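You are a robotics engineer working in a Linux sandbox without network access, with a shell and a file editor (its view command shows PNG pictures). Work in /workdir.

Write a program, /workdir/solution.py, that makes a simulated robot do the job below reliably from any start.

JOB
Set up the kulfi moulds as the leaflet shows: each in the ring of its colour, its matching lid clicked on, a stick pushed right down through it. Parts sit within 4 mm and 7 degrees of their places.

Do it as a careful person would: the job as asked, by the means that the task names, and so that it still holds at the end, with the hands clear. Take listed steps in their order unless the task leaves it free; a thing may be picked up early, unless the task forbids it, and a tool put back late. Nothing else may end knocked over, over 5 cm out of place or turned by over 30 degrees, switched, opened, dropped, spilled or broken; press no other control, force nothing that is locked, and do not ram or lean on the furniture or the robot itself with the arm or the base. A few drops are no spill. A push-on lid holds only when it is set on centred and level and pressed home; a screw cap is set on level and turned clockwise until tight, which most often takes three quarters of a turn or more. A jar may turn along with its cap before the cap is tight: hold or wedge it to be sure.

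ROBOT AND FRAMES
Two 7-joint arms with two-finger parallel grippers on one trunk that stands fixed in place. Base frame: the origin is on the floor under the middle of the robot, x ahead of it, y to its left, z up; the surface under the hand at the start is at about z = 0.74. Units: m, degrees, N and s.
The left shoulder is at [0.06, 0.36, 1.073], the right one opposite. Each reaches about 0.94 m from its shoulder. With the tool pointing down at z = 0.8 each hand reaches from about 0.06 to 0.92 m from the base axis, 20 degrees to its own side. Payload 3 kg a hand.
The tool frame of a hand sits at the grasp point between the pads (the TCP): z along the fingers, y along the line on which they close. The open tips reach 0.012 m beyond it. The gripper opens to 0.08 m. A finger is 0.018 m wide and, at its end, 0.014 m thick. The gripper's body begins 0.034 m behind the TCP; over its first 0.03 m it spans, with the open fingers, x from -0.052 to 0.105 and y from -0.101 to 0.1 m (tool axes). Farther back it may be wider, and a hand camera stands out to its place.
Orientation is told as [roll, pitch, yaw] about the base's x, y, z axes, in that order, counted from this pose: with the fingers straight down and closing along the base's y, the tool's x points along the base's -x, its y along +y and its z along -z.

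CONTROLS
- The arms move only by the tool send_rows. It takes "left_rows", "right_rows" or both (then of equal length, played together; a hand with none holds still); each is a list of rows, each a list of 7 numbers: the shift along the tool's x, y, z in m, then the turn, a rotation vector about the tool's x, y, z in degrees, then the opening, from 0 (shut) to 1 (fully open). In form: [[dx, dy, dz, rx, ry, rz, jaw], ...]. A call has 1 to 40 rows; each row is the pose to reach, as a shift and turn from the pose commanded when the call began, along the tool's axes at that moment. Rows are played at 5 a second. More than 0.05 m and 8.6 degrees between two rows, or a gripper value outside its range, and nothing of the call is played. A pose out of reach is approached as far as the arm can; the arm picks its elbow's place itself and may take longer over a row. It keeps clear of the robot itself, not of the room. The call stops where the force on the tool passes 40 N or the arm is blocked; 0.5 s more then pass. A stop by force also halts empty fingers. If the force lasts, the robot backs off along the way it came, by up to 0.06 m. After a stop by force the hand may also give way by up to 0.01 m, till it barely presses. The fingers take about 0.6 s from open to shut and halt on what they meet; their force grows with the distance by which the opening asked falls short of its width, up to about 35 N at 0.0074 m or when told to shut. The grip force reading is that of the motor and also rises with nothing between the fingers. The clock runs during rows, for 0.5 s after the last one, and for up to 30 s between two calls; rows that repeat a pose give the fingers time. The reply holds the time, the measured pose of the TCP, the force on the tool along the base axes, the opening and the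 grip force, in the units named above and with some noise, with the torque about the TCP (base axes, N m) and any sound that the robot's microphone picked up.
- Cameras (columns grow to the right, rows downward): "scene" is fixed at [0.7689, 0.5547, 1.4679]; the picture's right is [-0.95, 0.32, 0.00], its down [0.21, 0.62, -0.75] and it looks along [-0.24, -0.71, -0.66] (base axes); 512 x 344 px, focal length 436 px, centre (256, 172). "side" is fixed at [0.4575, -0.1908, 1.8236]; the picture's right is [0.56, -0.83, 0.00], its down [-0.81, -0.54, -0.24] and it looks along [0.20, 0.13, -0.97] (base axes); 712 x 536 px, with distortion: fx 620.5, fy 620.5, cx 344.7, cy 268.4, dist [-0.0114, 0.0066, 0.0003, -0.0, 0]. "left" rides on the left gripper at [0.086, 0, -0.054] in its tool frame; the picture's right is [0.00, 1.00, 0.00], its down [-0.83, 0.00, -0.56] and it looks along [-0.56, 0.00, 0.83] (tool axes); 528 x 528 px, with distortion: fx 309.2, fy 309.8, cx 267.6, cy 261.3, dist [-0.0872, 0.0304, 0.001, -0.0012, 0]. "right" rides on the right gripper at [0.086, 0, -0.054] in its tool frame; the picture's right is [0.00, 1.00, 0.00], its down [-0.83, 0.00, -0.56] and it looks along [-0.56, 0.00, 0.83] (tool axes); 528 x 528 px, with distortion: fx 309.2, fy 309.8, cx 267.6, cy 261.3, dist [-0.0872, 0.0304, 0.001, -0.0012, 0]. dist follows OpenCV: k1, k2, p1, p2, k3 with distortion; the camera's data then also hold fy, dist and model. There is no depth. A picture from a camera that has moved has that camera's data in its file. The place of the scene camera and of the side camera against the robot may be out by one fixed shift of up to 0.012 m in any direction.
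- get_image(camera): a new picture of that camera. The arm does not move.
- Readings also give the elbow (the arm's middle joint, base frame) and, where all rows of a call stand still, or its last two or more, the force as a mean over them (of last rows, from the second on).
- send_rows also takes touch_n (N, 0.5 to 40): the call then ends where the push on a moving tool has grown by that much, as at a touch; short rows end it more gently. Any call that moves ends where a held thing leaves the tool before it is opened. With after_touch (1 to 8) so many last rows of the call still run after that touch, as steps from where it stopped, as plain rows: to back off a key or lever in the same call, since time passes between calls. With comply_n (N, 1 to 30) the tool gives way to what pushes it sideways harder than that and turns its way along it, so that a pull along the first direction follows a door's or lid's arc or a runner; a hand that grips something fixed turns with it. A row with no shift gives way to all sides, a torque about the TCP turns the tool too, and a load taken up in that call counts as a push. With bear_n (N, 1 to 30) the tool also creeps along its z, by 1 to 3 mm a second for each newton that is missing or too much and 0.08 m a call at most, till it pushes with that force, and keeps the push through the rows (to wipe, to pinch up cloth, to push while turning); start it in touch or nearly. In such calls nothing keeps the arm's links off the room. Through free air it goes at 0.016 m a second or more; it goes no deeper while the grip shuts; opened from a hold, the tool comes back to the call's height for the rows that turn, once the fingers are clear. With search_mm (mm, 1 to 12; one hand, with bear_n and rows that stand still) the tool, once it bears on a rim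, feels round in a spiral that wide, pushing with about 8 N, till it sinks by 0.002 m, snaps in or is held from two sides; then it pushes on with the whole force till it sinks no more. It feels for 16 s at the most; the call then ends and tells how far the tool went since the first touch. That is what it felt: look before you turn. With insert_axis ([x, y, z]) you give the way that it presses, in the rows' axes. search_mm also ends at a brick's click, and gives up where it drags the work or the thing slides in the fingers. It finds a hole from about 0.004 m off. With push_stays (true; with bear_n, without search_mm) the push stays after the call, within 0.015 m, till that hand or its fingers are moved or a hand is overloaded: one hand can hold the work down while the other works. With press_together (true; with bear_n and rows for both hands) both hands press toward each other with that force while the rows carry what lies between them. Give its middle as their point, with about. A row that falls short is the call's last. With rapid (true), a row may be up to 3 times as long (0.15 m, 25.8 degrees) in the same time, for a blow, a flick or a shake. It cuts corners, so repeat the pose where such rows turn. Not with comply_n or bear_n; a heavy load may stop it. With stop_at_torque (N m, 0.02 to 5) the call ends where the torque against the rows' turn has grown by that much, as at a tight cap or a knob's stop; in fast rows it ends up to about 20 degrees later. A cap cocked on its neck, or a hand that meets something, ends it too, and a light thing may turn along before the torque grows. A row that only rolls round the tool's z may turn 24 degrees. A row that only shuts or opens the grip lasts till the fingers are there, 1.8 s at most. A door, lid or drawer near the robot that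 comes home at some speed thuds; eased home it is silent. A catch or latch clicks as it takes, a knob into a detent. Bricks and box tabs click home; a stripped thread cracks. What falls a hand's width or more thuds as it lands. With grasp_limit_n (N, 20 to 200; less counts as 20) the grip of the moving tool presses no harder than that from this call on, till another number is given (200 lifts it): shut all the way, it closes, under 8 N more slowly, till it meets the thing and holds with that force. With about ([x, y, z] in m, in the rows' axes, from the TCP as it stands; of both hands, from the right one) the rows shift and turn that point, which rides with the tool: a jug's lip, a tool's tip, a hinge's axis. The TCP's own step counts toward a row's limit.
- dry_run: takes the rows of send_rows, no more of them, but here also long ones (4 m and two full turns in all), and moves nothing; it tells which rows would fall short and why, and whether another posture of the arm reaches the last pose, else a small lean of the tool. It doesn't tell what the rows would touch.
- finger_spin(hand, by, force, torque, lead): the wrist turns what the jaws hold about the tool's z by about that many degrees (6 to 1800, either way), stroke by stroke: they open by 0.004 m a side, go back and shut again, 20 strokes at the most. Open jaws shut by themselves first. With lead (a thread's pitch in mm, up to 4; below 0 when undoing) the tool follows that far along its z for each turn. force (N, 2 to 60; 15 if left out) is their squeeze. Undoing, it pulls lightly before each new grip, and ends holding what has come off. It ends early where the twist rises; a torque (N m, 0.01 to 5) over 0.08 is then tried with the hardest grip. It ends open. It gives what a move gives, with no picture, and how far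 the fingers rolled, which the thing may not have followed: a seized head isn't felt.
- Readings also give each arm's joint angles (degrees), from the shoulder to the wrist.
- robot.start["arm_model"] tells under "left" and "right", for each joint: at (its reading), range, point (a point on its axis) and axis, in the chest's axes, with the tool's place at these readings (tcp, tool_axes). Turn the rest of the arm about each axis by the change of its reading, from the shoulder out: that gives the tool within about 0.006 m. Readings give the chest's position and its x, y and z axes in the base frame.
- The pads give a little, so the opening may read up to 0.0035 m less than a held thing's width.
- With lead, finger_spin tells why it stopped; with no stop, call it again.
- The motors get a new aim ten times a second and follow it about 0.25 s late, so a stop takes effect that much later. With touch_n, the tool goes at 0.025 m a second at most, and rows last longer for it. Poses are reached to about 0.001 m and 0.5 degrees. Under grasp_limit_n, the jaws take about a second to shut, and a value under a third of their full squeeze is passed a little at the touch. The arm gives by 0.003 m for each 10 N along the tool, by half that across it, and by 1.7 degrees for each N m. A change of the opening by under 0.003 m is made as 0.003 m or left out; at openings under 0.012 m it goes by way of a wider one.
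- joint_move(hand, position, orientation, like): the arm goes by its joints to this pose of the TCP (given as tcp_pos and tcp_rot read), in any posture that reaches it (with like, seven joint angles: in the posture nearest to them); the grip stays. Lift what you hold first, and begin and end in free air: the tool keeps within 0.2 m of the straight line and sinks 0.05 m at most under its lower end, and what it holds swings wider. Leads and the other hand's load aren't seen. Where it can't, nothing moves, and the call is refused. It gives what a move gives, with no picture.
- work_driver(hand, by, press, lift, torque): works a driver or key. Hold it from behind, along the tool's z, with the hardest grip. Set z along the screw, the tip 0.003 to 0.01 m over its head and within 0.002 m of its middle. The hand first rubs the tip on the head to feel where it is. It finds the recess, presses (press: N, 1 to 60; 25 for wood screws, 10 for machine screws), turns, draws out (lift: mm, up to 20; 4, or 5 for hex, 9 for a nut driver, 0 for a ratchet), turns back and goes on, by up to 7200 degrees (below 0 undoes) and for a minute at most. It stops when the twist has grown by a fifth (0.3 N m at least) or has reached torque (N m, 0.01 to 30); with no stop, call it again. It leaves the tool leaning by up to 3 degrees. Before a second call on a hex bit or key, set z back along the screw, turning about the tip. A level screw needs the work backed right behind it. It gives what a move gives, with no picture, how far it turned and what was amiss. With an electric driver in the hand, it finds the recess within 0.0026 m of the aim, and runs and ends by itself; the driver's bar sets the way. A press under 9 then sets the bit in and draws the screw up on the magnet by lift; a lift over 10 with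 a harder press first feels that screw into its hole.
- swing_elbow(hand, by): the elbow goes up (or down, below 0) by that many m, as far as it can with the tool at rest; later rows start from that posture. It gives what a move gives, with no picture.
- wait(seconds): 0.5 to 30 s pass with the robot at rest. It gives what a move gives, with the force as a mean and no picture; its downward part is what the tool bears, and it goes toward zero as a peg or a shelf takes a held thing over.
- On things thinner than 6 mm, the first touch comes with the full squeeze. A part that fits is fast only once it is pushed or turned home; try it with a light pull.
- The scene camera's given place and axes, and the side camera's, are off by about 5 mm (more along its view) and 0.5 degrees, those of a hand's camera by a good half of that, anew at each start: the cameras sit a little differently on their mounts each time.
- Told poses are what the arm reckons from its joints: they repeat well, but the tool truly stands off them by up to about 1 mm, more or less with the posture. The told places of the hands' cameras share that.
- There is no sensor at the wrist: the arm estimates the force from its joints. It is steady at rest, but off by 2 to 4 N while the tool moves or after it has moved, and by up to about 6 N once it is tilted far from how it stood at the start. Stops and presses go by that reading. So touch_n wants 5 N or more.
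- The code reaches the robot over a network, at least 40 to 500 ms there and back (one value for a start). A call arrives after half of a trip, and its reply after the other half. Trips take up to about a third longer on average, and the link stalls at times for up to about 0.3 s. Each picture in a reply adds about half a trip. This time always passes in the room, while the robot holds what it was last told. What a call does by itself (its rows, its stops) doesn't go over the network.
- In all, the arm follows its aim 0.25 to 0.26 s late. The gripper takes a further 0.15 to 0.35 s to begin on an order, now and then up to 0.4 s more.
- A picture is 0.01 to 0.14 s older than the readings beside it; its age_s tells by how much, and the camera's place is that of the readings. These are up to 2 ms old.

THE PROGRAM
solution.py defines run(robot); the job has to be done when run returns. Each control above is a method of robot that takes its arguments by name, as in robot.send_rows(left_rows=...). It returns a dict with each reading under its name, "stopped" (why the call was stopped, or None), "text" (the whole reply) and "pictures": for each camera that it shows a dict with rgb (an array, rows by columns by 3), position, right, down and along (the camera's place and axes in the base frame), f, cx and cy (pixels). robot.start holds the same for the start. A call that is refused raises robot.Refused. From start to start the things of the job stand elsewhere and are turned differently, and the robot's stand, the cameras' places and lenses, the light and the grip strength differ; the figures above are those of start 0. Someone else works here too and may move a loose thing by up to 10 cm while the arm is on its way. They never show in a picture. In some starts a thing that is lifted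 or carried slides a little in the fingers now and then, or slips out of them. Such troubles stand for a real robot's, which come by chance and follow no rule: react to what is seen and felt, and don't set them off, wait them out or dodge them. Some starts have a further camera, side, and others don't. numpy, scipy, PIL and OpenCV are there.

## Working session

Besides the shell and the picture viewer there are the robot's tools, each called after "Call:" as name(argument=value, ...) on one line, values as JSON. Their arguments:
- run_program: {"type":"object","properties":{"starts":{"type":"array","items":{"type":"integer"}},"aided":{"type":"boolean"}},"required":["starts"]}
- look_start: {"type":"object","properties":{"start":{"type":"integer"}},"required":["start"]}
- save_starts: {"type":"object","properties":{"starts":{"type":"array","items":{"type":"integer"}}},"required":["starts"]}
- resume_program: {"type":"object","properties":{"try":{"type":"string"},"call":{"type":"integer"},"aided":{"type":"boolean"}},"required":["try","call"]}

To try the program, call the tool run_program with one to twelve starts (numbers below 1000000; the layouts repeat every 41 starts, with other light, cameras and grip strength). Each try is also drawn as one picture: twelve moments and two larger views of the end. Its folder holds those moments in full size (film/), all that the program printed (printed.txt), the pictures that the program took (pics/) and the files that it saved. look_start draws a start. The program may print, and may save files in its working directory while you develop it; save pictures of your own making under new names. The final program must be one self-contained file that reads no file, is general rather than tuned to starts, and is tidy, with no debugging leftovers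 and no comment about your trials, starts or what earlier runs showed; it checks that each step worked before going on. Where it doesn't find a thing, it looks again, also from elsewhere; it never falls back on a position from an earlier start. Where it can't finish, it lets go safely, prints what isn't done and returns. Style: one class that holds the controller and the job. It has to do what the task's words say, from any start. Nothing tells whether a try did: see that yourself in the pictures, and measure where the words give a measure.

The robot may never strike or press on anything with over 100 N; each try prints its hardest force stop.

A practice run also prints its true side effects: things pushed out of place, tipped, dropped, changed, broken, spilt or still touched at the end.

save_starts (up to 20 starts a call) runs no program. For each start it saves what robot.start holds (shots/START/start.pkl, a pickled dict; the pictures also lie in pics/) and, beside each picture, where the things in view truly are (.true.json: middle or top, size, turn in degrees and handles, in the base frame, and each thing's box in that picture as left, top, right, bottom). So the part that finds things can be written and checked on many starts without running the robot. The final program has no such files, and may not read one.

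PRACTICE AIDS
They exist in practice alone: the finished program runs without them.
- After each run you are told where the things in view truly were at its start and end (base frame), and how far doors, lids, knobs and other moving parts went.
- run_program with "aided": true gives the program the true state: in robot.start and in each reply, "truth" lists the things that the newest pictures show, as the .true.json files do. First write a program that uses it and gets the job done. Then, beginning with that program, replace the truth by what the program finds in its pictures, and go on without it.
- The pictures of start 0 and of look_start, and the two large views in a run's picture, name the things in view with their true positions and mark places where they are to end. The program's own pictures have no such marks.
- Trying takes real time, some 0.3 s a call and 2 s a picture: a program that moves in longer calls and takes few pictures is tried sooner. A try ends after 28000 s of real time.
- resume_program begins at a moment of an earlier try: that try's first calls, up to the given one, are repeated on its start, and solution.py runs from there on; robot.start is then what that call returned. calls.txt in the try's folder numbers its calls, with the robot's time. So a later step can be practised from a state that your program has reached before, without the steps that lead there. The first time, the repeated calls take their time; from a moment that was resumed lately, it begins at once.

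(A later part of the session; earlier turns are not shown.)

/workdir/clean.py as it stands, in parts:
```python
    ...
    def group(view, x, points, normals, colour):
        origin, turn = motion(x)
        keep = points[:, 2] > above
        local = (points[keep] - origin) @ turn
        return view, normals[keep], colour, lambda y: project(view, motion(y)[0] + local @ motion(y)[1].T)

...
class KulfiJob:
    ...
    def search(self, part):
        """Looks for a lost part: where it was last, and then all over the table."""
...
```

```bash
cd /workdir; grep -n "" runs/023_start9/log.txt | sed -n 45,125p | cut -c1-200
```

```text
45:SURVEY pink ring's stick loose [0.7649, -0.0001, 0.8115] lean 0 az 158 err [-0.1, -0.1, -0.5] true tilt 1
46:SURVEY blue ring's stick loose [0.7642, 0.0399, 0.8115] lean 0 az 158 err [-0.8, -0.1, -0.5] true tilt 1
47:PLAN green ring's mould left top depth 0.024 aside 0.0 yaw 20 tilt 0 pitch 0   0.6s
48:  59.8  send l 9 [0.6781, 0.2713, 0.9119] [19.7, 0.1] F [-0.7, -0.4, 0.9] w 0.064 0.0 q [4.0, 24.0, 5.0, 110.0, -3.0, 46.0, 30.0]    
49:  59.8  look 11 left
50:SIGHT True support 0.75 green ring's mould loose [0.6767, 0.2698, 0.7865] lean 0 az 0 err [-0.3, -0.2, 0.5] true tilt 0
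51:  61.5  send l 5 [0.6767, 0.2699, 0.8522] [20.1, 0.0] F [0.2, -1.4, 1.9] w 0.064 0.0 q [4.0, 30.0, 4.0, 111.0, -3.0, 39.0, 31.0]    
52:  61.5  look 12 left
53:SIGHT False support 0.75 green ring's mould lost [0.6767, 0.2698, 0.7865] lean 0 az 0 err [96.7, 6.8, 18.5] true tilt 84
54:  CHANGED loose [0.6767, 0.2698, 0.749] -> green ring's mould lost [0.6767, 0.2698, 0.7865] lean 0 az 0 err [96.7, 6.8, 18.5] true tilt 84
55:  63.4  send l 6 [0.6865, 0.2828, 0.9381] [51.6, -0.1] F [-1.3, -1.2, 1.6] w 0.0801 0.1 q [8.0, 23.0, -1.0, 108.0, 1.0, 50.0, 58.0]    
56:  63.4  look 13 left
57:  66.5  send l 12 [0.6794, 0.2689, 0.9791] [-28.4, 0.1] F [-0.1, -0.1, 1.2] w 0.0801 0.0 q [-1.0, 19.0, 10.0, 108.0, -4.0, 54.0, -17.0]    
58:  66.5  look 14 left
59:  69.6  send l 12 [0.671, 0.2537, 0.9397] [-108.1, 0.4] F [-0.2, -2.3, 2.8] w 0.0801 0.1 q [-12.0, 23.0, 23.0, 110.0, -11.0, 50.0, -91.0]    
60:  69.6  look 15 left
61:  72.6  send l 5 [0.5732, 0.2477, 0.9386] [-110.8, -0.1] F [0.9, -0.8, 2.8] w 0.0801 0.1 q [-14.0, 8.0, 26.0, 131.0, -5.0, 42.0, -95.0]    
62:  72.6  look 16 left
63:  75.7  send l 12 [0.5811, 0.261, 0.9795] [-30.7, 0.1] F [-0.5, -1.7, 0.9] w 0.0801 0.1 q [-10.0, 4.0, 21.0, 129.0, -2.0, 48.0, -18.0]    
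64:  75.7  look 17 left
65:  78.8  send l 12 [0.5903, 0.2753, 0.9385] [49.7, 0.1] F [-0.5, -2.4, 1.8] w 0.0801 0.0 q [-5.0, 9.0, 14.0, 129.0, -4.0, 43.0, 61.0]    
66:  78.8  look 18 left
67:SEARCHED green ring's mould loose [0.5796, 0.2628, 0.7687] lean 84 az 13 err [-0.4, -0.2, 0.7] true tilt 84 23s
68:PLAN green ring's mould left BASE depth 0.037 aside 0.0 yaw 3 tilt -14 pitch 70   0.4s
69:  83.0  send l 8 [0.5664, 0.2598, 0.8712] [2.9, -14.1] F [0.9, 0.1, 4.3] w 0.066 0.0 q [-8.0, 20.0, 19.0, 124.0, -4.0, 52.0, 16.0]    
70:  83.0  look 19 left
71:SIGHT True support 0.92 green ring's mould loose [0.58, 0.2627, 0.7682] lean 85 az 13 err [0.0, -0.3, 0.2] true tilt 84
72:  84.8  send l 6 [0.5672, 0.2589, 0.8108] [3.5, -14.1] F [0.7, 1.1, 2.3] w 0.066 0.1 q [-8.0, 28.0, 18.0, 123.0, -8.0, 45.0, 19.0]    
73:  84.8  look 20 left
74:SIGHT True support 0.90 green ring's mould loose [0.5798, 0.2631, 0.7688] lean 86 az 13 err [-0.2, 0.1, 0.8] true tilt 84
75:  88.0  send l 12 [0.5671, 0.2606, 0.7725] [3.5, -14.1] F [0.7, 0.4, 2.1] w 0.066 0.1 q [-7.0, 33.0, 17.0, 122.0, -10.0, 41.0, 20.0]  7.0  
76:  90.7  send l 5 [0.5671, 0.2606, 0.7726] [3.5, -14.0] F [1.0, 0.0, 2.4] w 0.0343 16.9 q [-7.0, 33.0, 17.0, 122.0, -10.0, 41.0, 20.0]    
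77:  92.1  send l 4 [0.5673, 0.2608, 0.7874] [3.5, -14.1] F [0.5, -1.9, 3.1] w 0.0343 16.9 q [-7.0, 31.0, 17.0, 122.0, -9.0, 42.0, 19.0] foot [0.543, 0.2594, 0.7808]   
78:HANDOVER
79:  94.2  send l 5 [0.5664, 0.2608, 0.8855] [3.4, -13.8] F [0.0, -0.8, 2.9] w 0.0343 16.4 q [-10.0, 18.0, 20.0, 124.0, -3.0, 53.0, 16.0] foot [0.5421, 0.2593, 0.8788]   
80:  97.4  send l 13 [0.483, 0.0347, 0.9415] [-77.4, 35.1] F [3.1, 0.6, 1.8] w 0.0343 16.6 q [-25.0, 9.0, 64.0, 141.0, 61.0, 17.0, -98.0] foot [0.4806, 0.0453, 0.9187]   
81:  98.5  send l 3 [0.4702, 0.0005, 0.9501] [-90.1, 42.9] F [2.4, -1.2, 3.4] w 0.0343 16.7 q [-29.0, 13.0, 67.0, 137.0, 65.0, 24.0, -113.0] foot [0.4702, 0.0082, 0.926]   
82: 102.1  send r 15 [0.5159, -0.163, 1.0577] [106.9, 22.2] F [2.2, 0.3, -1.0] w 0.0801 0.1 q [26.0, -7.0, -9.0, 130.0, 25.0, 60.0, -103.0]    
83: 103.7  send r 5 [0.5483, -0.0879, 1.0588] [134.7, 28.1] F [0.1, 0.0, -0.5] w 0.0801 0.1 q [28.0, 9.0, -7.0, 109.0, 28.0, 76.0, -124.0]    
84: 103.7  look 21 right
85:OFFERED 1 support 0.81 green ring's mould held [0.4712, -0.0095, 0.9569] lean 26 az -87 err [1.2, 0.5, -1.1] true tilt 28
86: 106.0  send r 8 [0.4742, -0.0662, 1.071] [90.0, 42.6] F [1.6, 0.3, -1.9] w 0.064 0.0 q [30.0, -13.0, -3.0, 140.0, 56.0, 46.0, -101.0]    
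87: 106.0  look 22 right
88:OFFERED 2 support 0.64 green ring's mould held [0.4708, -0.0095, 0.9571] lean 27 az -81 err [0.8, 1.5, -0.9] true tilt 28
89:SIGHT True support 0.64 green ring's mould held [0.4708, -0.0095, 0.9571] lean 27 az -81 err [0.8, 1.5, -0.9] true tilt 28
90: 107.8  send r 5 [0.4755, -0.0402, 1.0163] [90.3, 43.1] F [1.7, 1.7, -3.0] w 0.064 0.1 q [33.0, -5.0, -2.0, 139.0, 64.0, 40.0, -109.0]    
91: 107.8  look 23 right
92:OFFERED 2 support 0.67 green ring's mould held [0.4709, -0.0102, 0.9582] lean 27 az -81 err [0.9, -0.2, 0.2] true tilt 28
93:SIGHT True support 0.65 green ring's mould held [0.4709, -0.0102, 0.9582] lean 27 az -81 err [0.9, -0.2, 0.2] true tilt 28
94: 110.9  send r 12 [0.4727, -0.0222, 0.9835] [90.3, 43.0] F [1.4, -0.3, -0.9] w 0.064 0.0 q [34.0, -0.0, -0.0, 138.0, 70.0, 37.0, -113.0]  7.0  
95: 113.5  send r 5 [0.4731, -0.0225, 0.9839] [90.3, 43.0] F [0.6, 0.8, -0.3] w 0.0405 17.5 q [34.0, -0.0, -0.0, 138.0, 70.0, 37.0, -113.0]    
96: 115.0  send l 3 [0.4699, 0.0007, 0.9503] [-90.3, 42.9] F [0.0, -0.6, 2.8] w 0.0664 0.0 q [-29.0, 13.0, 67.0, 138.0, 66.0, 24.0, -113.0]    
97: 117.6  send l 10 [0.4703, 0.055, 1.0089] [-90.3, 42.9] F [2.6, -1.1, 5.0] w 0.0664 0.0 q [-37.0, -14.0, 64.0, 140.0, 74.0, 52.0, -115.0]    
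98: 120.9  send l 13 [0.5623, 0.3759, 1.0745] [-6.4, 2.8] F [0.0, 0.0, 0.5] w 0.0664 0.1 q [-82.0, -34.0, 71.0, 127.0, 36.0, 67.0, -35.0]    
99: 121.9  send l 2 [0.5701, 0.3997, 1.0808] [-0.0, 0.2] F [0.3, -2.1, 1.2] w 0.0664 0.1 q [-88.0, -32.0, 74.0, 123.0, 33.0, 70.0, -29.0]    
100: 125.5 UNTWISTED left [-37.0, -14.0, 64.0, 140.0, 74.0, 52.0, -115.0] -> [13.0, -7.0, -17.0, 125.0, -2.0, 62.0, -3.0]
101: 127.6  send l 7 [0.4004, 0.451, 1.0509] [-0.3, -0.2] F [0.9, -3.2, 2.9] w 0.0664 0.1 q [4.0, -36.0, -18.0, 154.0, -12.0, 61.0, -5.0]    
102: 127.6 PARKED left [-37.0, -14.0, 64.0, 140.0, 74.0, 52.0, -115.0] -> [4.0, -36.0, -18.0, 154.0, -12.0, 61.0, -5.0] [0.4004, 0.451, 1.0509, -0.3, -0.2]  
103: 130.6  send r 12 [0.6502, -0.128, 0.9213] [20.0, 15.7] F [1.4, 0.8, -2.7] w 0.0411 19.7 q [47.0, 22.0, -25.0, 120.0, 19.0, 25.0, -12.0] foot [0.6491, -0.1284, 0.8556]   
104: 131.6  send r 2 [0.6498, -0.1288, 0.9085] [20.0, 16.2] F [2.0, -0.6, -1.7] w 0.0411 20.3 q [48.0, 24.0, -26.0, 120.0, 22.0, 23.0, -14.0] foot [0.6493, -0.1292, 0.8428]   
105: 131.6  look 24 right
106:GRIP green ring's mould support 0.30 dfoot [0.0, 0.0, 0.0] dpitch 0.0 lean 0.0 err [2.1, -3.1, -0.7] true tilt 4
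107: 131.6 SETBACK the green ring's mould could not be made out in the fingers
108: 132.8  send r 2 [0.6498, -0.1287, 0.9192] [20.0, 16.3] F [1.3, -0.4, -0.7] w 0.0411 19.9 q [48.0, 23.0, -26.0, 120.0, 21.0, 24.0, -13.0] foot [0.6493, -0.1288, 0.8535]   
109: 133.8  send r 2 [0.651, -0.1278, 0.9202] [20.0, 15.7] F [0.8, -0.3, -0.6] w 0.0411 19.9 q [48.0, 23.0, -27.0, 120.0, 21.0, 25.0, -13.0] foot [0.6499, -0.1282, 0.8545]   
110: 134.7  send r 2 [0.6498, -0.1282, 0.9088] [20.0, 16.2] F [1.6, -0.2, -1.6] w 0.0411 20.1 q [48.0, 24.0, -26.0, 120.0, 22.0, 23.0, -14.0] foot [0.6493, -0.1286, 0.8431]   
111: 134.7  look 25 right
112:GRIP green ring's mould support 0.26 dfoot [0.0, 0.0, 0.0] dpitch 0.0 lean 0.0 err [2.0, -2.5, -0.4] true tilt 4
113: 134.7 SETBACK the green ring's mould could not be made out in the fingers
114: 136.0  send r 2 [0.6505, -0.1288, 0.9191] [20.0, 16.4] F [1.8, 0.4, -0.8] w 0.0411 20.0 q [48.0, 23.0, -26.0, 120.0, 21.0, 24.0, -13.0] foot [0.6501, -0.1286, 0.8534]   
115: 136.9  send r 2 [0.6505, -0.1273, 0.9201] [20.0, 15.7] F [0.7, -0.1, 0.8] w 0.0411 20.1 q [48.0, 23.0, -26.0, 120.0, 21.0, 25.0, -13.0] foot [0.6494, -0.1277, 0.8544]   
116: 137.9  send r 2 [0.6505, -0.1279, 0.9088] [20.0, 16.2] F [2.4, 0.6, -2.8] w 0.0411 20.2 q [48.0, 24.0, -26.0, 120.0, 22.0, 23.0, -13.0] foot [0.65, -0.1283, 0.8431]   
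117: 137.9  look 26 right
118:GRIP green ring's mould support 0.34 dfoot [0.0, 0.0, 0.0] dpitch 0.0 lean 0.0 err [2.6, -2.1, -0.3] true tilt 4
119: 137.9 SETBACK the green ring's mould could not be made out in the fingers
120:ASIDE green ring's mould
121: 139.1  send r 2 [0.6501, -0.128, 0.9193] [20.0, 16.3] F [-0.1, -1.1, -2.8] w 0.0411 20.1 q [48.0, 23.0, -26.0, 120.0, 21.0, 24.0, -13.0] foot [0.6496, -0.1281, 0.8536]   
122: 142.7  send r 15 [0.4253, -0.1194, 0.9208] [123.1, 16.2] F [1.4, -0.3, -2.1] w 0.0411 20.0 q [35.0, -3.0, -6.0, 147.0, 25.0, 40.0, -114.0] foot [0.4255, -0.12, 0.8551]   
123: 144.6  send r 7 [0.4255, -0.1192, 0.8407] [123.1, 16.2] F [1.0, -0.4, -1.9] w 0.0411 20.4 q [35.0, 10.0, -3.0, 146.0, 36.0, 29.0, -124.0] foot [0.4257, -0.1198, 0.775]   
124: 147.3  send r 12 [0.4254, -0.1195, 0.8057] [123.1, 16.2] F [1.6, -1.0, -2.2] w 0.0411 19.8 q [37.0, 16.0, -4.0, 145.0, 43.0, 26.0, -130.0] foot [0.4256, -0.1201, 0.74] 6.0 STOP stopped in row 11 
125: 148.8  send r 3 [0.4254, -0.1195, 0.8057] [123.1, 16.2] F [1.7, -0.8, -2.5] w 0.064 0.1 q [37.0, 16.0, -4.0, 145.0, 43.0, 26.0, -130.0]    
```

```bash
cd /workdir; python3 - <<'EOF'
import glob,re,os
for d in sorted(glob.glob('runs/0*_start*')):
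    f=d+'/log.txt'
    if not os.path.exists(f): continue
    L=open(f).read().split('\n')
    for i,l in enumerate(L):
        if l.startswith('  CHANGED') and 'mould' in l:
            if any('DROPPED' in x or 'SETBACK' in x for x in L[max(0,i-25):i]): continue
            sends=[x for x in L[max(0,i-8):i] if ' send ' in x][-1:]
            m=re.search(r'\[(.*?)\]',sends[0]) if sends else None
            print(os.path.basename(d),i,m and m.group(1),'|',l.strip()[:170])
EOF
```

```text
011_start14 109 0.5751, 0.2045, 0.8524 | CHANGED loose [0.575, 0.2042, 0.749] -> yellow ring's mould loose [0.6019, 0.1805, 0.7865] lean 0 az 0 err [0.9, -1.5, 0.5] true tilt 0
011_start20 99 0.744, 0.2306, 0.8519 | CHANGED loose [0.7443, 0.2308, 0.749] -> red ring's mould loose [0.7241, 0.1768, 0.7865] lean 0 az 0 err [-0.9, 0.8, -0.5] true tilt 1
011_start21 76 0.565, 0.0299, 0.8519 | CHANGED loose [0.5657, 0.0301, 0.749] -> yellow ring's mould lost [0.5657, 0.0301, 0.7865] lean 0 az 0 err [-106.3, -60.9, 18.5] true tilt 84
012_start22 110 0.5492, 0.2738, 0.9121 | CHANGED loose [0.5366, 0.2735, 0.7494] -> yellow ring's mould loose [0.543, 0.2735, 0.7865] lean 0 az 0 err [1.0, -0.5, 0.5] true tilt 0
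012_start24 85 0.4692, -0.0942, 1.044 | CHANGED held [0.4698, 0.0177, 0.9258] -> green ring's mould held [0.4679, -0.0011, 0.9504] lean 42 az -92 err [-2.1, 6.9, -2.6] true tilt 43
012_start24 334 0.4679, -0.0966, 1.0471 | CHANGED held [0.4698, 0.0159, 0.928] -> blue ring's mould held [0.4684, -0.0052, 0.9515] lean 39 az -89 err [-1.6, 7.8, -2.5] true tilt 40
012_start25 123 0.7818, 0.1789, 0.852 | CHANGED loose [0.7823, 0.1788, 0.749] -> red ring's mould lost [0.7823, 0.1788, 0.7865] lean 0 az 0 err [-46.7, -85.2, 18.5] true tilt 84
012_start25 143 0.8062, 0.3185, 0.9121 | CHANGED loose [0.8065, 0.3193, 0.749] -> blue ring's mould lost [0.8065, 0.3193, 0.7865] lean 0 az 0 err [-3.5, -63.7, 23.5] true tilt 92
015_start17 53 0.6457, 0.229, 0.8521 | CHANGED loose [0.6463, 0.2289, 0.749] -> green ring's mould lost [0.6463, 0.2289, 0.7865] lean 0 az 0 err [-98.7, -41.1, 18.5] true tilt 84
015_start34 53 0.7189, 0.1593, 0.8538 | CHANGED loose [0.7198, 0.1593, 0.749] -> green ring's mould lost [0.7198, 0.1593, 0.7865] lean 0 az 0 err [92.8, 13.3, 18.5] true tilt 84
015_start34 279 0.6484, 0.047, 0.9068 | CHANGED loose [0.6935, -0.0025, 0.7557] -> purple ring's mould lost [0.6832, 0.0088, 0.7899] lean 24 az 132 err [9.2, -9.2, 3.9] true tilt 0
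015_start35 53 0.7155, 0.2611, 0.8525 | CHANGED loose [0.7161, 0.2607, 0.749] -> green ring's mould loose [0.6611, 0.2571, 0.7865] lean 0 az 0 err [0.1, 1.1, 0.5] true tilt 0
015_start37 175 0.5823, 0.2607, 0.8525 | CHANGED loose [0.5821, 0.261, 0.749] -> pink ring's mould lost [0.5821, 0.261, 0.7865] lean 0 az 0 err [-12.9, 99.0, 18.5] true tilt 84
016_start22 142 0.5412, 0.2734, 0.9117 | CHANGED loose [0.6275, 0.2561, 0.749] -> purple ring's mould lost [0.6275, 0.2561, 0.7865] lean 0 az 0 err [44.5, 25.1, 18.5] true tilt 84
016_start24 185 0.8252, 0.1654, 0.8528 | CHANGED loose [0.8251, 0.1649, 0.749] -> blue ring's mould lost [0.8251, 0.1649, 0.7865] lean 0 az 0 err [97.1, 3.9, 18.5] true tilt 84
016_start34 99 0.6159, 0.0806, 0.8528 | CHANGED loose [0.6156, 0.0805, 0.749] -> yellow ring's mould lost [0.6156, 0.0805, 0.7865] lean 0 az 0 err [-88.4, -52.5, 18.5] true tilt 84
016_start43 78 0.5833, 0.0985, 0.852 | CHANGED loose [0.5837, 0.0983, 0.749] -> yellow ring's mould lost [0.5837, 0.0983, 0.7865] lean 0 az 0 err [-75.3, -64.7, 18.5] true tilt 84
019_start49 103 0.8465, 0.0488, 0.8551 | CHANGED loose [0.8466, 0.049, 0.749] -> red ring's mould lost [0.8466, 0.049, 0.7865] lean 0 az 0 err [0.6, 0.0, 0.5] true tilt 0
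019_start52 78 0.5541, 0.1652, 0.8514 | CHANGED loose [0.5544, 0.1655, 0.749] -> yellow ring's mould lost [0.5544, 0.1655, 0.7865] lean 0 az 0 err [-27.6, -52.5, -0.5] true tilt 3
019_start52 90 0.5867, 0.2243, 0.9112 | CHANGED loose [0.5791, 0.2091, 0.749] -> yellow ring's mould loose [0.5829, 0.2164, 0.7865] lean 0 az 0 err [1.9, 0.4, 0.5] true tilt 0
019_start53 78 0.6388, 0.1293, 0.8518 | CHANGED loose [0.6393, 0.129, 0.749] -> yellow ring's mould loose [0.6101, 0.1595, 0.7865] lean 0 az 0 err [0.1, 0.5, 0.5] true tilt 0
022_start55 53 0.6523, 0.3442, 0.8518 | CHANGED loose [0.652, 0.3441, 0.749] -> green ring's mould lost [0.652, 0.3441, 0.7865] lean 0 az 0 err [-90.0, 46.1, 18.5] true tilt 84
022_start60 53 0.6256, 0.24, 0.8515 | CHANGED loose [0.6263, 0.2404, 0.749] -> green ring's mould lost [0.6263, 0.2404, 0.7865] lean 0 az 0 err [-88.7, 48.4, 18.5] true tilt 84
022_start66 53 0.7011, 0.2963, 0.8526 | CHANGED loose [0.701, 0.2968, 0.749] -> green ring's mould lost [0.701, 0.2968, 0.7865] lean 0 az 0 err [-103.0, 29.8, 18.5] true tilt 84
023_start9 53 0.6767, 0.2699, 0.8522 | CHANGED loose [0.6767, 0.2698, 0.749] -> green ring's mould lost [0.6767, 0.2698, 0.7865] lean 0 az 0 err [96.7, 6.8, 18.5] true tilt 84
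```

```bash
cd /workdir; grep -A9 "^DRAG" runs/023_start5/log.txt | grep -v "look" | cut -c1-260 | head -60
```

```text
DRAG 0.0 yellow ring's mould loose [0.6802, 0.1235, 0.7678] lean 85 az -16 err [0.2, 0.5, 0.8] true tilt 84 ('left', 0.0, [0.6468, 0.1333, 0.7918, 0.0, 0.0], [-0.1366, 0.0619, -0.0]) 10.1s
 135.2  send l 17 [0.6437, 0.1341, 0.8629] [-14.5, 0.1] F [-0.4, 0.0, -1.2] w 0.0011 0.1 q [18.0, 29.0, 3.0, 110.0, -2.0, 40.0, 8.0]    
 136.4  send l 3 [0.6472, 0.1331, 0.8537] [-0.1, 0.0] F [0.6, 0.8, -0.2] w 0.0 33.9 q [21.0, 31.0, 0.0, 110.0, -0.0, 40.0, 21.0]    
 137.5  send l 3 [0.646, 0.1336, 0.8322] [-0.2, 0.0] F [1.4, -1.2, -0.5] w 0.0 33.7 q [21.0, 33.0, 0.0, 110.0, -1.0, 38.0, 21.0]    
 140.5  send l 14 [0.6474, 0.1328, 0.7936] [-0.2, 0.1] F [0.4, -2.1, 0.8] w 0.0 34.0 q [21.0, 38.0, 0.0, 108.0, -1.0, 34.0, 21.0]  5.0 STOP stopped in row 12 (left hand): the force on the tool changed by as much as was asked; the commanded pose now l 
 141.7  send l 3 [0.6469, 0.1332, 0.7934] [-0.2, 0.2] F [1.3, -1.4, 2.4] w 0.0 34.2 q [21.0, 38.0, 0.0, 108.0, -1.0, 34.0, 21.0]    
 150.3  send l 40 [0.5101, 0.1953, 0.7921] [-0.1, 0.0] F [0.5, 0.4, -0.8] w 0.0 33.7 q [20.0, 21.0, 0.0, 140.0, -1.0, 18.0, 20.0]  9.0  
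 152.0  send l 6 [0.5099, 0.1957, 0.8321] [-0.2, -0.0] F [-0.4, -0.3, -1.3] w 0.0 34.0 q [19.0, 15.0, 1.0, 141.0, -0.0, 24.0, 20.0]    
 153.0  send l 2 [0.5097, 0.1957, 0.8538] [-0.2, 0.2] F [0.4, 0.4, -1.8] w 0.0794 0.0 q [19.0, 11.0, 1.0, 142.0, -0.0, 26.0, 20.0]    
 155.4  send l 9 [0.6209, 0.1686, 0.939] [59.7, 0.1] F [-2.1, -1.2, -2.3] w 0.0794 0.0 q [26.0, 17.0, -7.0, 117.0, 3.0, 46.0, 77.0]    
--
DRAG 0.0 yellow ring's mould loose [0.6798, 0.1221, 0.7689] lean 85 az -16 err [-0.2, 0.1, 0.9] true tilt 84 ('right', 0.0, [0.6462, 0.1319, 0.7926, 40.0, 0.0], [-0.1368, 0.0616, -0.0]) 11.0s
 185.1  send l 15 [0.4008, 0.4516, 1.0488] [-0.3, -0.1] F [0.8, -0.1, -1.3] w 0.0794 0.0 q [-14.0, -34.0, -1.0, 154.0, -1.0, 59.0, -15.0]    
 185.1 PARKED left [10.0, 17.0, 13.0, 117.0, -5.0, 46.0, -74.0] -> [-14.0, -34.0, -1.0, 154.0, -1.0, 59.0, -15.0] [0.4008, 0.4516, 1.0488, -0.2998, -0.1]  
 190.0  send r 21 [0.6458, 0.132, 0.8544] [40.2, -0.0] F [0.7, -0.5, -0.1] w 0.0 33.1 q [28.0, 56.0, 18.0, 66.0, -17.0, 60.0, 7.0]    
 191.2  send r 3 [0.6457, 0.1319, 0.8329] [39.7, 0.1] F [0.1, 0.0, 2.2] w 0.0 32.6 q [29.0, 58.0, 18.0, 66.0, -17.0, 58.0, 8.0]    
 194.3  send r 14 [0.6466, 0.1326, 0.7947] [39.7, 0.4] F [-0.1, -0.6, 0.7] w 0.0 33.0 q [30.0, 62.0, 17.0, 64.0, -18.0, 56.0, 8.0]  5.0 STOP stopped in row 13 (right hand): the force on the tool changed by as much as was asked; the commanded pose now  
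 195.5  send r 3 [0.6469, 0.1325, 0.7941] [39.7, 0.5] F [0.0, -1.1, 3.4] w 0.0 33.2 q [30.0, 62.0, 16.0, 64.0, -18.0, 55.0, 8.0]    
 204.0  send r 40 [0.5103, 0.1937, 0.7938] [39.7, 0.4] F [-0.3, -1.6, 0.3] w 0.0 33.1 q [37.0, 52.0, 17.0, 85.0, -19.0, 46.0, 21.0]  9.0  
 205.8  send r 6 [0.5097, 0.1939, 0.8332] [39.7, 0.4] F [0.9, -0.1, 0.2] w 0.0 33.5 q [36.0, 47.0, 18.0, 86.0, -18.0, 49.0, 21.0]    
 206.8  send r 2 [0.5098, 0.1942, 0.8538] [39.7, 0.4] F [0.8, 0.0, 0.6] w 0.0 33.5 q [36.0, 46.0, 19.0, 86.0, -17.0, 51.0, 20.0]    
--
DRAG 0.0 yellow ring's mould loose [0.6818, 0.1255, 0.7695] lean 87 az -5 err [-0.2, 0.5, 1.5] true tilt 84 ('right', 0.0, [0.6474, 0.1286, 0.7944, 60.0, 0.0], [-0.1461, 0.0341, -0.0]) 10.9s
 247.1  send l 18 [0.3997, 0.4502, 1.0493] [-0.1, 0.0] F [0.8, -2.0, -1.5] w 0.0794 0.1 q [-43.0, -38.0, 27.0, 154.0, 18.0, 62.0, -30.0]    
 247.1 PARKED left [-19.0, 21.0, 43.0, 118.0, -19.0, 48.0, -85.0] -> [-43.0, -38.0, 27.0, 154.0, 18.0, 62.0, -30.0] [0.3997, 0.4502, 1.0493, -0.1, 0.0]  
 251.9  send r 21 [0.6477, 0.1284, 0.8519] [60.1, -0.3] F [1.2, -0.4, -0.1] w 0.0 33.0 q [31.0, 56.0, 14.0, 66.0, -14.0, 60.0, -14.0]    
 253.1  send r 3 [0.6472, 0.1284, 0.8355] [60.0, 0.3] F [0.0, -0.3, 0.4] w 0.0 32.7 q [31.0, 57.0, 14.0, 67.0, -14.0, 57.0, -14.0]    
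 256.1  send r 14 [0.6472, 0.1279, 0.795] [60.0, 0.3] F [-0.2, -0.7, 0.5] w 0.0 33.5 q [31.0, 61.0, 13.0, 66.0, -14.0, 55.0, -14.0]  5.0 STOP stopped in row 12 (right hand): the force on the tool changed by as much as was asked; the commanded pose now  
 257.2  send r 3 [0.6474, 0.1281, 0.7943] [60.0, 0.3] F [0.4, -0.7, 0.5] w 0.0 32.4 q [31.0, 61.0, 13.0, 66.0, -14.0, 54.0, -14.0]    
 265.8  send r 40 [0.501, 0.1629, 0.7947] [60.0, 0.3] F [0.6, 0.5, 0.9] w 0.0 33.0 q [37.0, 46.0, 14.0, 94.0, -16.0, 42.0, -1.0]  9.0  
 267.6  send r 6 [0.5009, 0.1633, 0.834] [60.0, 0.3] F [-0.3, -0.3, 1.1] w 0.0 33.0 q [36.0, 42.0, 15.0, 95.0, -15.0, 45.0, -2.0]    
 268.6  send r 2 [0.5017, 0.1625, 0.8539] [60.0, 0.3] F [-0.8, 0.1, 0.6] w 0.0 33.1 q [36.0, 40.0, 16.0, 95.0, -14.0, 47.0, -2.0]    
--
DRAG 0.0 yellow ring's mould loose [0.6848, 0.1116, 0.7677] lean 79 az 3 err [0.8, -0.4, -0.3] true tilt 84 ('right', 0.0, [0.6919, 0.1158, 0.8029, 90.0, 14.0], [-0.1493, 0.0142, -0.0]) 11.6s
 317.7  send l 17 [0.4196, 0.4164, 1.0379] [-14.8, -0.0] F [1.0, -0.5, -1.9] w 0.0794 0.0 q [-3.0, -31.0, -6.0, 154.0, -3.0, 57.0, -21.0]    
 318.9  send l 3 [0.4002, 0.4494, 1.05] [0.2, 0.3] F [1.3, 0.0, -0.9] w 0.0794 0.0 q [-9.0, -34.0, -6.0, 155.0, -4.0, 59.0, -11.0]    
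 318.9 PARKED left [21.0, 15.0, 2.0, 120.0, -1.0, 45.0, -118.0] -> [-9.0, -34.0, -6.0, 155.0, -4.0, 59.0, -11.0] [0.4002, 0.4494, 1.05, 0.201, 0.3]  
 323.8  send r 21 [0.6921, 0.1163, 0.8661] [90.1, 14.2] F [0.8, 0.0, 0.5] w 0.0 33.3 q [25.0, 56.0, 15.0, 68.0, -1.0, 50.0, -57.0]    
 325.0  send r 3 [0.6919, 0.1159, 0.8433] [90.1, 13.7] F [-0.5, -0.9, 0.4] w 0.0 32.8 q [26.0, 58.0, 15.0, 67.0, -1.0, 49.0, -57.0]    
 328.1  send r 14 [0.6925, 0.1162, 0.8043] [90.0, 13.8] F [-0.1, 0.8, 0.9] w 0.0 32.9 q [26.0, 62.0, 14.0, 65.0, -2.0, 46.0, -57.0]  5.0 STOP stopped in row 13 (right hand): the force on the tool changed by as much as was asked; the commanded pose now  
 329.3  send r 3 [0.6928, 0.1163, 0.8038] [90.0, 13.8] F [-0.7, 0.6, 3.0] w 0.0 33.5 q [26.0, 62.0, 14.0, 65.0, -2.0, 46.0, -57.0]    
 337.8  send r 40 [0.5435, 0.1306, 0.8026] [90.0, 13.9] F [1.6, -0.4, 0.7] w 0.0 32.7 q [29.0, 44.0, 16.0, 102.0, -2.0, 27.0, -48.0]  9.0  
 339.6  send r 6 [0.5436, 0.1302, 0.8427] [90.0, 13.9] F [0.2, -1.7, 0.0] w 0.0 33.5 q [28.0, 39.0, 17.0, 103.0, -1.0, 30.0, -48.0]    
--
DRAG 0.0 yellow ring's mould loose [0.6837, 0.1119, 0.7688] lean 85 az 1 err [-0.3, -0.1, 0.8] true tilt 84 ('left', 0.0, [0.6931, 0.1161, 0.8031, -90.0, -14.0], [-0.149, 0.0171, -0.0]) 10.4s
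 377.3  send l 7 [0.6936, 0.1159, 0.8651] [-89.8, -14.4] F [-0.8, -0.3, -0.9] w 0.0475 0.1 q [4.0, 43.0, 25.0, 89.0, -34.0, 62.0, -47.0]    
 378.4  send l 3 [0.6926, 0.1164, 0.8433] [-90.1, -13.6] F [0.4, -1.2, -1.0] w 0.0235 0.1 q [4.0, 45.0, 24.0, 90.0, -35.0, 59.0, -46.0]    
 381.6  send l 14 [0.6939, 0.1154, 0.8039] [-90.0, -13.4] F [-1.3, 0.0, 0.6] w 0.0 0.1 q [5.0, 49.0, 22.0, 89.0, -36.0, 56.0, -45.0]  5.0 STOP stopped in row 13 (left hand): the force on the tool changed by as much as was asked; the commanded pose now l 
 382.7  send l 3 [0.694, 0.1153, 0.8034] [-90.0, -13.4] F [-1.3, 0.7, 1.9] w 0.0 0.0 q [5.0, 49.0, 22.0, 89.0, -36.0, 56.0, -45.0]    
 391.3  send l 40 [0.5449, 0.1331, 0.8022] [-90.1, -13.5] F [-0.5, -0.8, -1.1] w 0.0 0.1 q [3.0, 30.0, 24.0, 123.0, -38.0, 42.0, -34.0]  9.0  
 393.1  send l 6 [0.5447, 0.1328, 0.8428] [-90.1, -13.5] F [-2.8, -0.1, -2.8] w 0.0 0.0 q [1.0, 25.0, 27.0, 124.0, -34.0, 45.0, -37.0]    
 394.5  send l 2 [0.5446, 0.1332, 0.8555] [-90.1, -13.6] F [-0.8, -1.0, -1.0] w 0.0799 0.2 q [0.0, 23.0, 28.0, 124.0, -32.0, 46.0, -39.0]    
 396.3  send l 6 [0.6007, 0.1062, 0.9394] [-123.6, 0.1] F [0.7, 1.1, -3.0] w 0.0799 0.0 q [-12.0, 22.0, 40.0, 115.0, -19.0, 49.0, -86.0]    
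--
DRAG 0.0 yellow ring's mould loose [0.6839, 0.1117, 0.7682] lean 85 az 2 err [-0.1, -0.3, 0.2] true tilt 84 ('right', 0.0, [0.6935, 0.1158, 0.8024, 90.0, 14.0], [-0.1491, 0.0164, -0.0]) 13.6s
 451.9  send l 15 [0.4004, 0.4509, 1.0494] [-0.2, 0.0] F [-0.3, -0.4, -1.0] w 0.0799 0.2 q [5.0, -36.0, -19.0, 154.0, -12.0, 61.0, -5.0]    
 451.9 PARKED left [24.0, 31.0, -4.0, 95.0, 3.0, 55.0, 57.0] -> [5.0, -36.0, -19.0, 154.0, -12.0, 61.0, -5.0] [0.4004, 0.4509, 1.0494, -0.2, 0.0]  
 456.7  send r 21 [0.6937, 0.1155, 0.8648] [90.1, 14.2] F [-0.5, -0.1, 0.0] w 0.0 33.1 q [24.0, 56.0, 16.0, 67.0, -2.0, 50.0, -56.0]    
 457.9  send r 3 [0.6935, 0.1157, 0.8426] [90.0, 13.8] F [0.0, -1.1, 0.3] w 0.0 33.4 q [25.0, 58.0, 16.0, 66.0, -2.0, 49.0, -56.0]    
 460.9  send r 14 [0.6944, 0.1163, 0.8043] [90.0, 13.7] F [-0.2, -0.8, 1.8] w 0.0 33.6 q [25.0, 63.0, 16.0, 64.0, -3.0, 47.0, -56.0]  5.0 STOP stopped in row 13 (right hand): the force on the tool changed by as much as was asked; the commanded pose now  
```

```bash
cd /workdir; cat tools/looks.py; grep -n "look\|SEARCHED" runs/023_start5/log.txt | sed -n 14,45p | cut -c1-80
```

```text
import sys,pickle,cv2,numpy as np
sys.path.insert(0,'tools'); from sheet import sheet
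run=sys.argv[1]; ns=[int(a) for a in sys.argv[4:]]
ims=[cv2.cvtColor(pickle.load(open(f'runs/{run}/look_{n:03d}.pkl','rb'))['picture']['rgb'],cv2.COLOR_RGB2BGR) for n in ns]
sheet(ims,'view/looks.png',int(sys.argv[2]),float(sys.argv[3]),[f'{run} {n}' for n in ns])
64:  76.3  look 14 left
69:  83.5  look 15 left
73:  87.8  look 16 left
76:  89.8  look 17 left
85: 105.7  look 18 left
87: 108.8  look 19 left
89: 111.9  look 20 left
90:SEARCHED yellow ring's mould loose [0.6802, 0.1235, 0.7678] lean 85 az -16 er
108: 155.4  look 21 left
110: 158.5  look 22 left
112: 161.6  look 23 left
113:SEARCHED yellow ring's mould loose [0.6798, 0.1221, 0.7689] lean 85 az -16 e
134: 215.1  look 24 left
136: 218.2  look 25 left
138: 221.3  look 26 left
139:SEARCHED yellow ring's mould loose [0.6818, 0.1255, 0.7695] lean 87 az -5 er
160: 276.6  look 27 left
162: 279.8  look 28 left
167: 292.1  look 29 left
168:SEARCHED yellow ring's mould loose [0.6848, 0.1116, 0.7677] lean 79 az 3 err
190: 348.7  look 30 left
192: 351.8  look 31 left
194: 355.0  look 32 left
195:SEARCHED yellow ring's mould loose [0.6837, 0.1119, 0.7688] lean 85 az 1 err
212: 396.3  look 33 left
214: 399.4  look 34 left
216: 402.7  look 35 left
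218: 406.3  look 36 left
220: 409.4  look 37 left
222: 412.6  look 38 left
224: 419.1  look 39 left
226: 422.2  look 40 left
```

```bash
cd /workdir; python3 tools/looks.py 023_start5 3 0.8 18 19 20 30 31 32
```

```text
(no output)
```

View /workdir/view/looks.png

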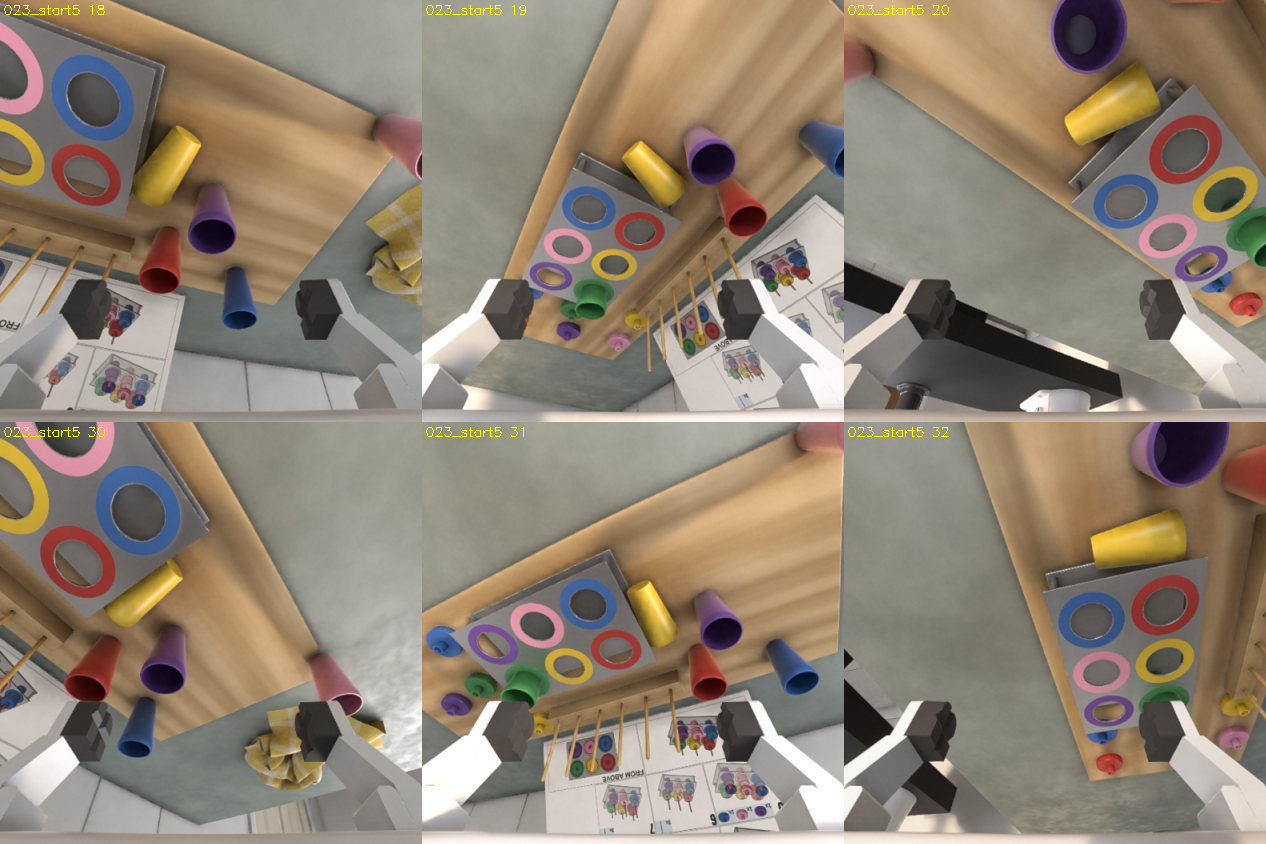

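```bash
cd /workdir; python3 - <<'EOF'
import glob,re,os,numpy as np
for d in sorted(glob.glob('runs/0*_start*')):
    f=d+'/log.txt'
    if not os.path.exists(f) or '023_start5' in d: continue
    L=open(f).read().split('\n')
    for i,l in enumerate(L):
        if l.startswith('DRAG') and 'None' not in l:
            v=re.findall(r'\[([-\d., e]+)\]',l); 
            nxt=[x for x in L[i+1:i+200] if x.startswith('SEARCHED')][:1]
            if not nxt: continue
            w=re.findall(r'\[([-\d., e]+)\]',nxt[0])
            p0=np.array(eval(v[0])); p1=np.array(eval(w[0])); way=np.array(eval(v[-1]))
            Fs=[re.search(r'F \[(.*?)\]',x).group(1) for x in L[i+1:i+12] if ' send ' in x and ('STOP' in x or ' 40 ' in x or ' 9.0' in x)]
            print(os.path.basename(d),re.search(r"ring's (\w+)",l).group(1),'p',np.round(p0,3),re.search(r'lean \d+ az -?\d+',l).group(0),re.search(r"\('(\w+)', ([\d.]+)",l).groups(),'way',np.round(way[:2]*1000),'moved',np.round((p1-p0)[:2]*1000), 'lost' if ' lost ' in nxt[0] else '')
EOF
```

```text
Traceback (most recent call last):
  File "<stdin>", line 14, in <module>
AttributeError: 'NoneType' object has no attribute 'groups'
```

```bash
cd /workdir; python3 - <<'EOF'
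import glob,re,os,numpy as np
for d in sorted(glob.glob('runs/0*_start*')):
    f=d+'/log.txt'
    if not os.path.exists(f) or '023_start5' in d: continue
    L=open(f).read().split('\n')
    for i,l in enumerate(L):
        if l.startswith('DRAG') and 'None' not in l:
          try:
            v=re.findall(r'\[([-\d., e]+)\]',l); 
            nxt=[x for x in L[i+1:i+200] if x.startswith('SEARCHED')][:1]
            if not nxt: continue
            w=re.findall(r'\[([-\d., e]+)\]',nxt[0])
            p0=np.array(eval(v[0])); p1=np.array(eval(w[0])); way=np.array(eval(v[-1]))
            g=re.search(r"\('(\w+)', ([\d.]+)",l)
            print(os.path.basename(d),re.search(r"ring's (\w+)",l).group(1),'p',np.round(p0,3),re.search(r'lean \d+ az -?\d+',l).group(0),g and g.groups(),'way',np.round(way[:2]*1000),'moved',np.round((p1-p0)[:2]*1000), 'lost' if ' lost ' in nxt[0] else '')
          except Exception as e: print(d,'?',l[:100])
EOF
```

```text
014_start29 stick p [ 0.727 -0.085  0.751] lean 89 az 92 None way [  1. -30.] moved [  1. -18.] 
014_start29 stick p [ 0.728 -0.103  0.751] lean 90 az -88 None way [ -15. -149.] moved [-1.  0.] 
014_start29 stick p [ 0.728 -0.103  0.751] lean 89 az -87 None way [ -14. -149.] moved [ 1. -0.] 
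014_start29 stick p [ 0.728 -0.103  0.752] lean 91 az -88 None way [ -15. -149.] moved [-0.  0.] 
014_start29 stick p [ 0.728 -0.103  0.75 ] lean 90 az -88 None way [ -15. -149.] moved [-0.  0.] 
014_start29 stick p [ 0.728 -0.103  0.75 ] lean 91 az 93 None way [ -14. -149.] moved [0. 0.] 
014_start29 stick p [ 0.728 -0.103  0.751] lean 89 az -87 None way [ -14. -149.] moved [ 0. -1.] 
014_start29 stick p [ 0.728 -0.104  0.75 ] lean 89 az 92 None way [ -15. -149.] moved [-1.  1.] 
014_start29 stick p [ 0.728 -0.103  0.75 ] lean 89 az -87 None way [ -14. -149.] moved [ 0. -0.] 
014_start29 stick p [ 0.728 -0.103  0.751] lean 90 az -88 None way [ -15. -149.] moved [ 0. -0.] 
014_start29 stick p [ 0.728 -0.103  0.753] lean 90 az -88 None way [ -9. -29.] moved [ -5. -15.] 
014_start29 stick p [ 0.724 -0.118  0.75 ] lean 90 az -88 None way [ -3. -30.] moved [-1. -7.] 
014_start29 stick p [ 0.722 -0.126  0.752] lean 92 az 93 None way [ -3. -30.] moved [ -1. -10.] 
014_start29 stick p [ 0.722 -0.136  0.751] lean 83 az -89 None way [ -4. -30.] moved [-0. -1.] 
014_start29 stick p [ 0.721 -0.136  0.749] lean 90 az -88 None way [ -3. -30.] moved [ -2. -17.] 
014_start29 stick p [ 0.719 -0.153  0.753] lean 90 az -88 None way [  1. -30.] moved [18. -1.] 
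014_start29 stick p [ 0.737 -0.154  0.75 ] lean 82 az -106 None way [ -41. -144.] moved [-22.  -2.] 
014_start29 stick p [ 0.715 -0.156  0.753] lean 90 az 87 None way [  3. -30.] moved [  0. -19.] 
014_start29 stick p [ 0.715 -0.175  0.753] lean 90 az -93 None way [  -7. -150.] moved [ -4. -27.] 
014_start34 stick p [ 0.741 -0.157  0.796] lean 44 az 139 None way [ 14. -26.] moved [ 2. -1.] 
014_start34 stick p [ 0.743 -0.158  0.796] lean 46 az 141 None way [ 15. -26.] moved [-1.  1.] 
014_start34 stick p [ 0.743 -0.157  0.795] lean 46 az 142 None way [ 16. -26.] moved [-0.  0.] 
014_start34 stick p [ 0.742 -0.157  0.794] lean 46 az 143 None way [ 16. -25.] moved [0. 1.] 
014_start34 stick p [ 0.742 -0.156  0.793] lean 45 az 144 None way [ 17. -25.] moved [1. 1.] 
014_start34 stick p [ 0.743 -0.156  0.795] lean 46 az 147 None way [  6. -29.] moved [15. -2.] 
015_start35 mould p [0.781 0.038 0.769] lean 85 az -95 None way [ 12. 150.] moved [ 7. 55.] 
015_start39 stick p [0.779 0.033 0.771] lean 74 az -47 None way [ 1. 30.] moved [-3. 24.] 
016_start36 stick p [ 0.77  -0.01   0.753] lean 90 az 87 ('right', '0.08') way [  -6. -100.] moved [ -1. -10.] 
016_start36 stick p [ 0.769 -0.02   0.753] lean 91 az 87 ('right', '0.08') way [  -6. -100.] moved [ 10. -16.] 
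016_start36 stick p [ 0.778 -0.035  0.748] lean 93 az 78 ('right', '0.08') way [-21. -98.] moved [-11.  -9.] 
016_start36 stick p [ 0.767 -0.044  0.752] lean 93 az 78 ('right', '0.08') way [  -9. -150.] moved [  4. -17.] 
016_start36 stick p [ 0.771 -0.061  0.752] lean 89 az -107 ('right', '0.08') way [ -23. -148.] moved [  -2. -100.] 
016_start42 stick p [0.614 0.014 0.799] lean 89 az -173 ('left', '0.08') way [-149.  -17.] moved [-32.  -6.] 
016_start42 stick p [ 0.518 -0.012  0.745] lean 90 az -90 ('right', '0.0') way [-21. -21.] moved [-95. 144.] 
016_start45 lid p [ 0.827 -0.138  0.774] lean 37 az -59 ('right', '0.08') way [-86. -51.] moved [-9.  7.] 
023_start13 stick p [ 0.78  -0.024  0.751] lean 92 az 91 ('right', '0.08') way [-12. -99.] moved [ -71. -342.] lost
023_start25 stick p [0.769 0.03  0.753] lean 89 az -93 ('left', '0.08') way [ 3. 60.] moved [-7.  2.] 
023_start25 stick p [0.762 0.032 0.751] lean 91 az -97 ('left', '0.08') way [11. 99.] moved [12. -3.] 
023_start25 stick p [0.774 0.028 0.753] lean 87 az 95 ('left', '0.08') way [-12. 150.] moved [10.  8.] 
023_start25 stick p [0.783 0.036 0.75 ] lean 85 az 103 ('left', '0.08') way [-34. 146.] moved [-2. 13.] 
023_start25 stick p [0.781 0.05  0.749] lean 84 az 104 ('left', '0.08') way [-37. 146.] moved [0. 0.] 
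023_start25 stick p [0.781 0.05  0.743] lean 90 az 102 ('left', '0.08') way [-32. 146.] moved [-6. 12.] 
023_start29 stick p [ 0.721 -0.048  0.75 ] lean 91 az 109 ('left', '0.08') way [-29. 147.] moved [-7. 17.] 
```

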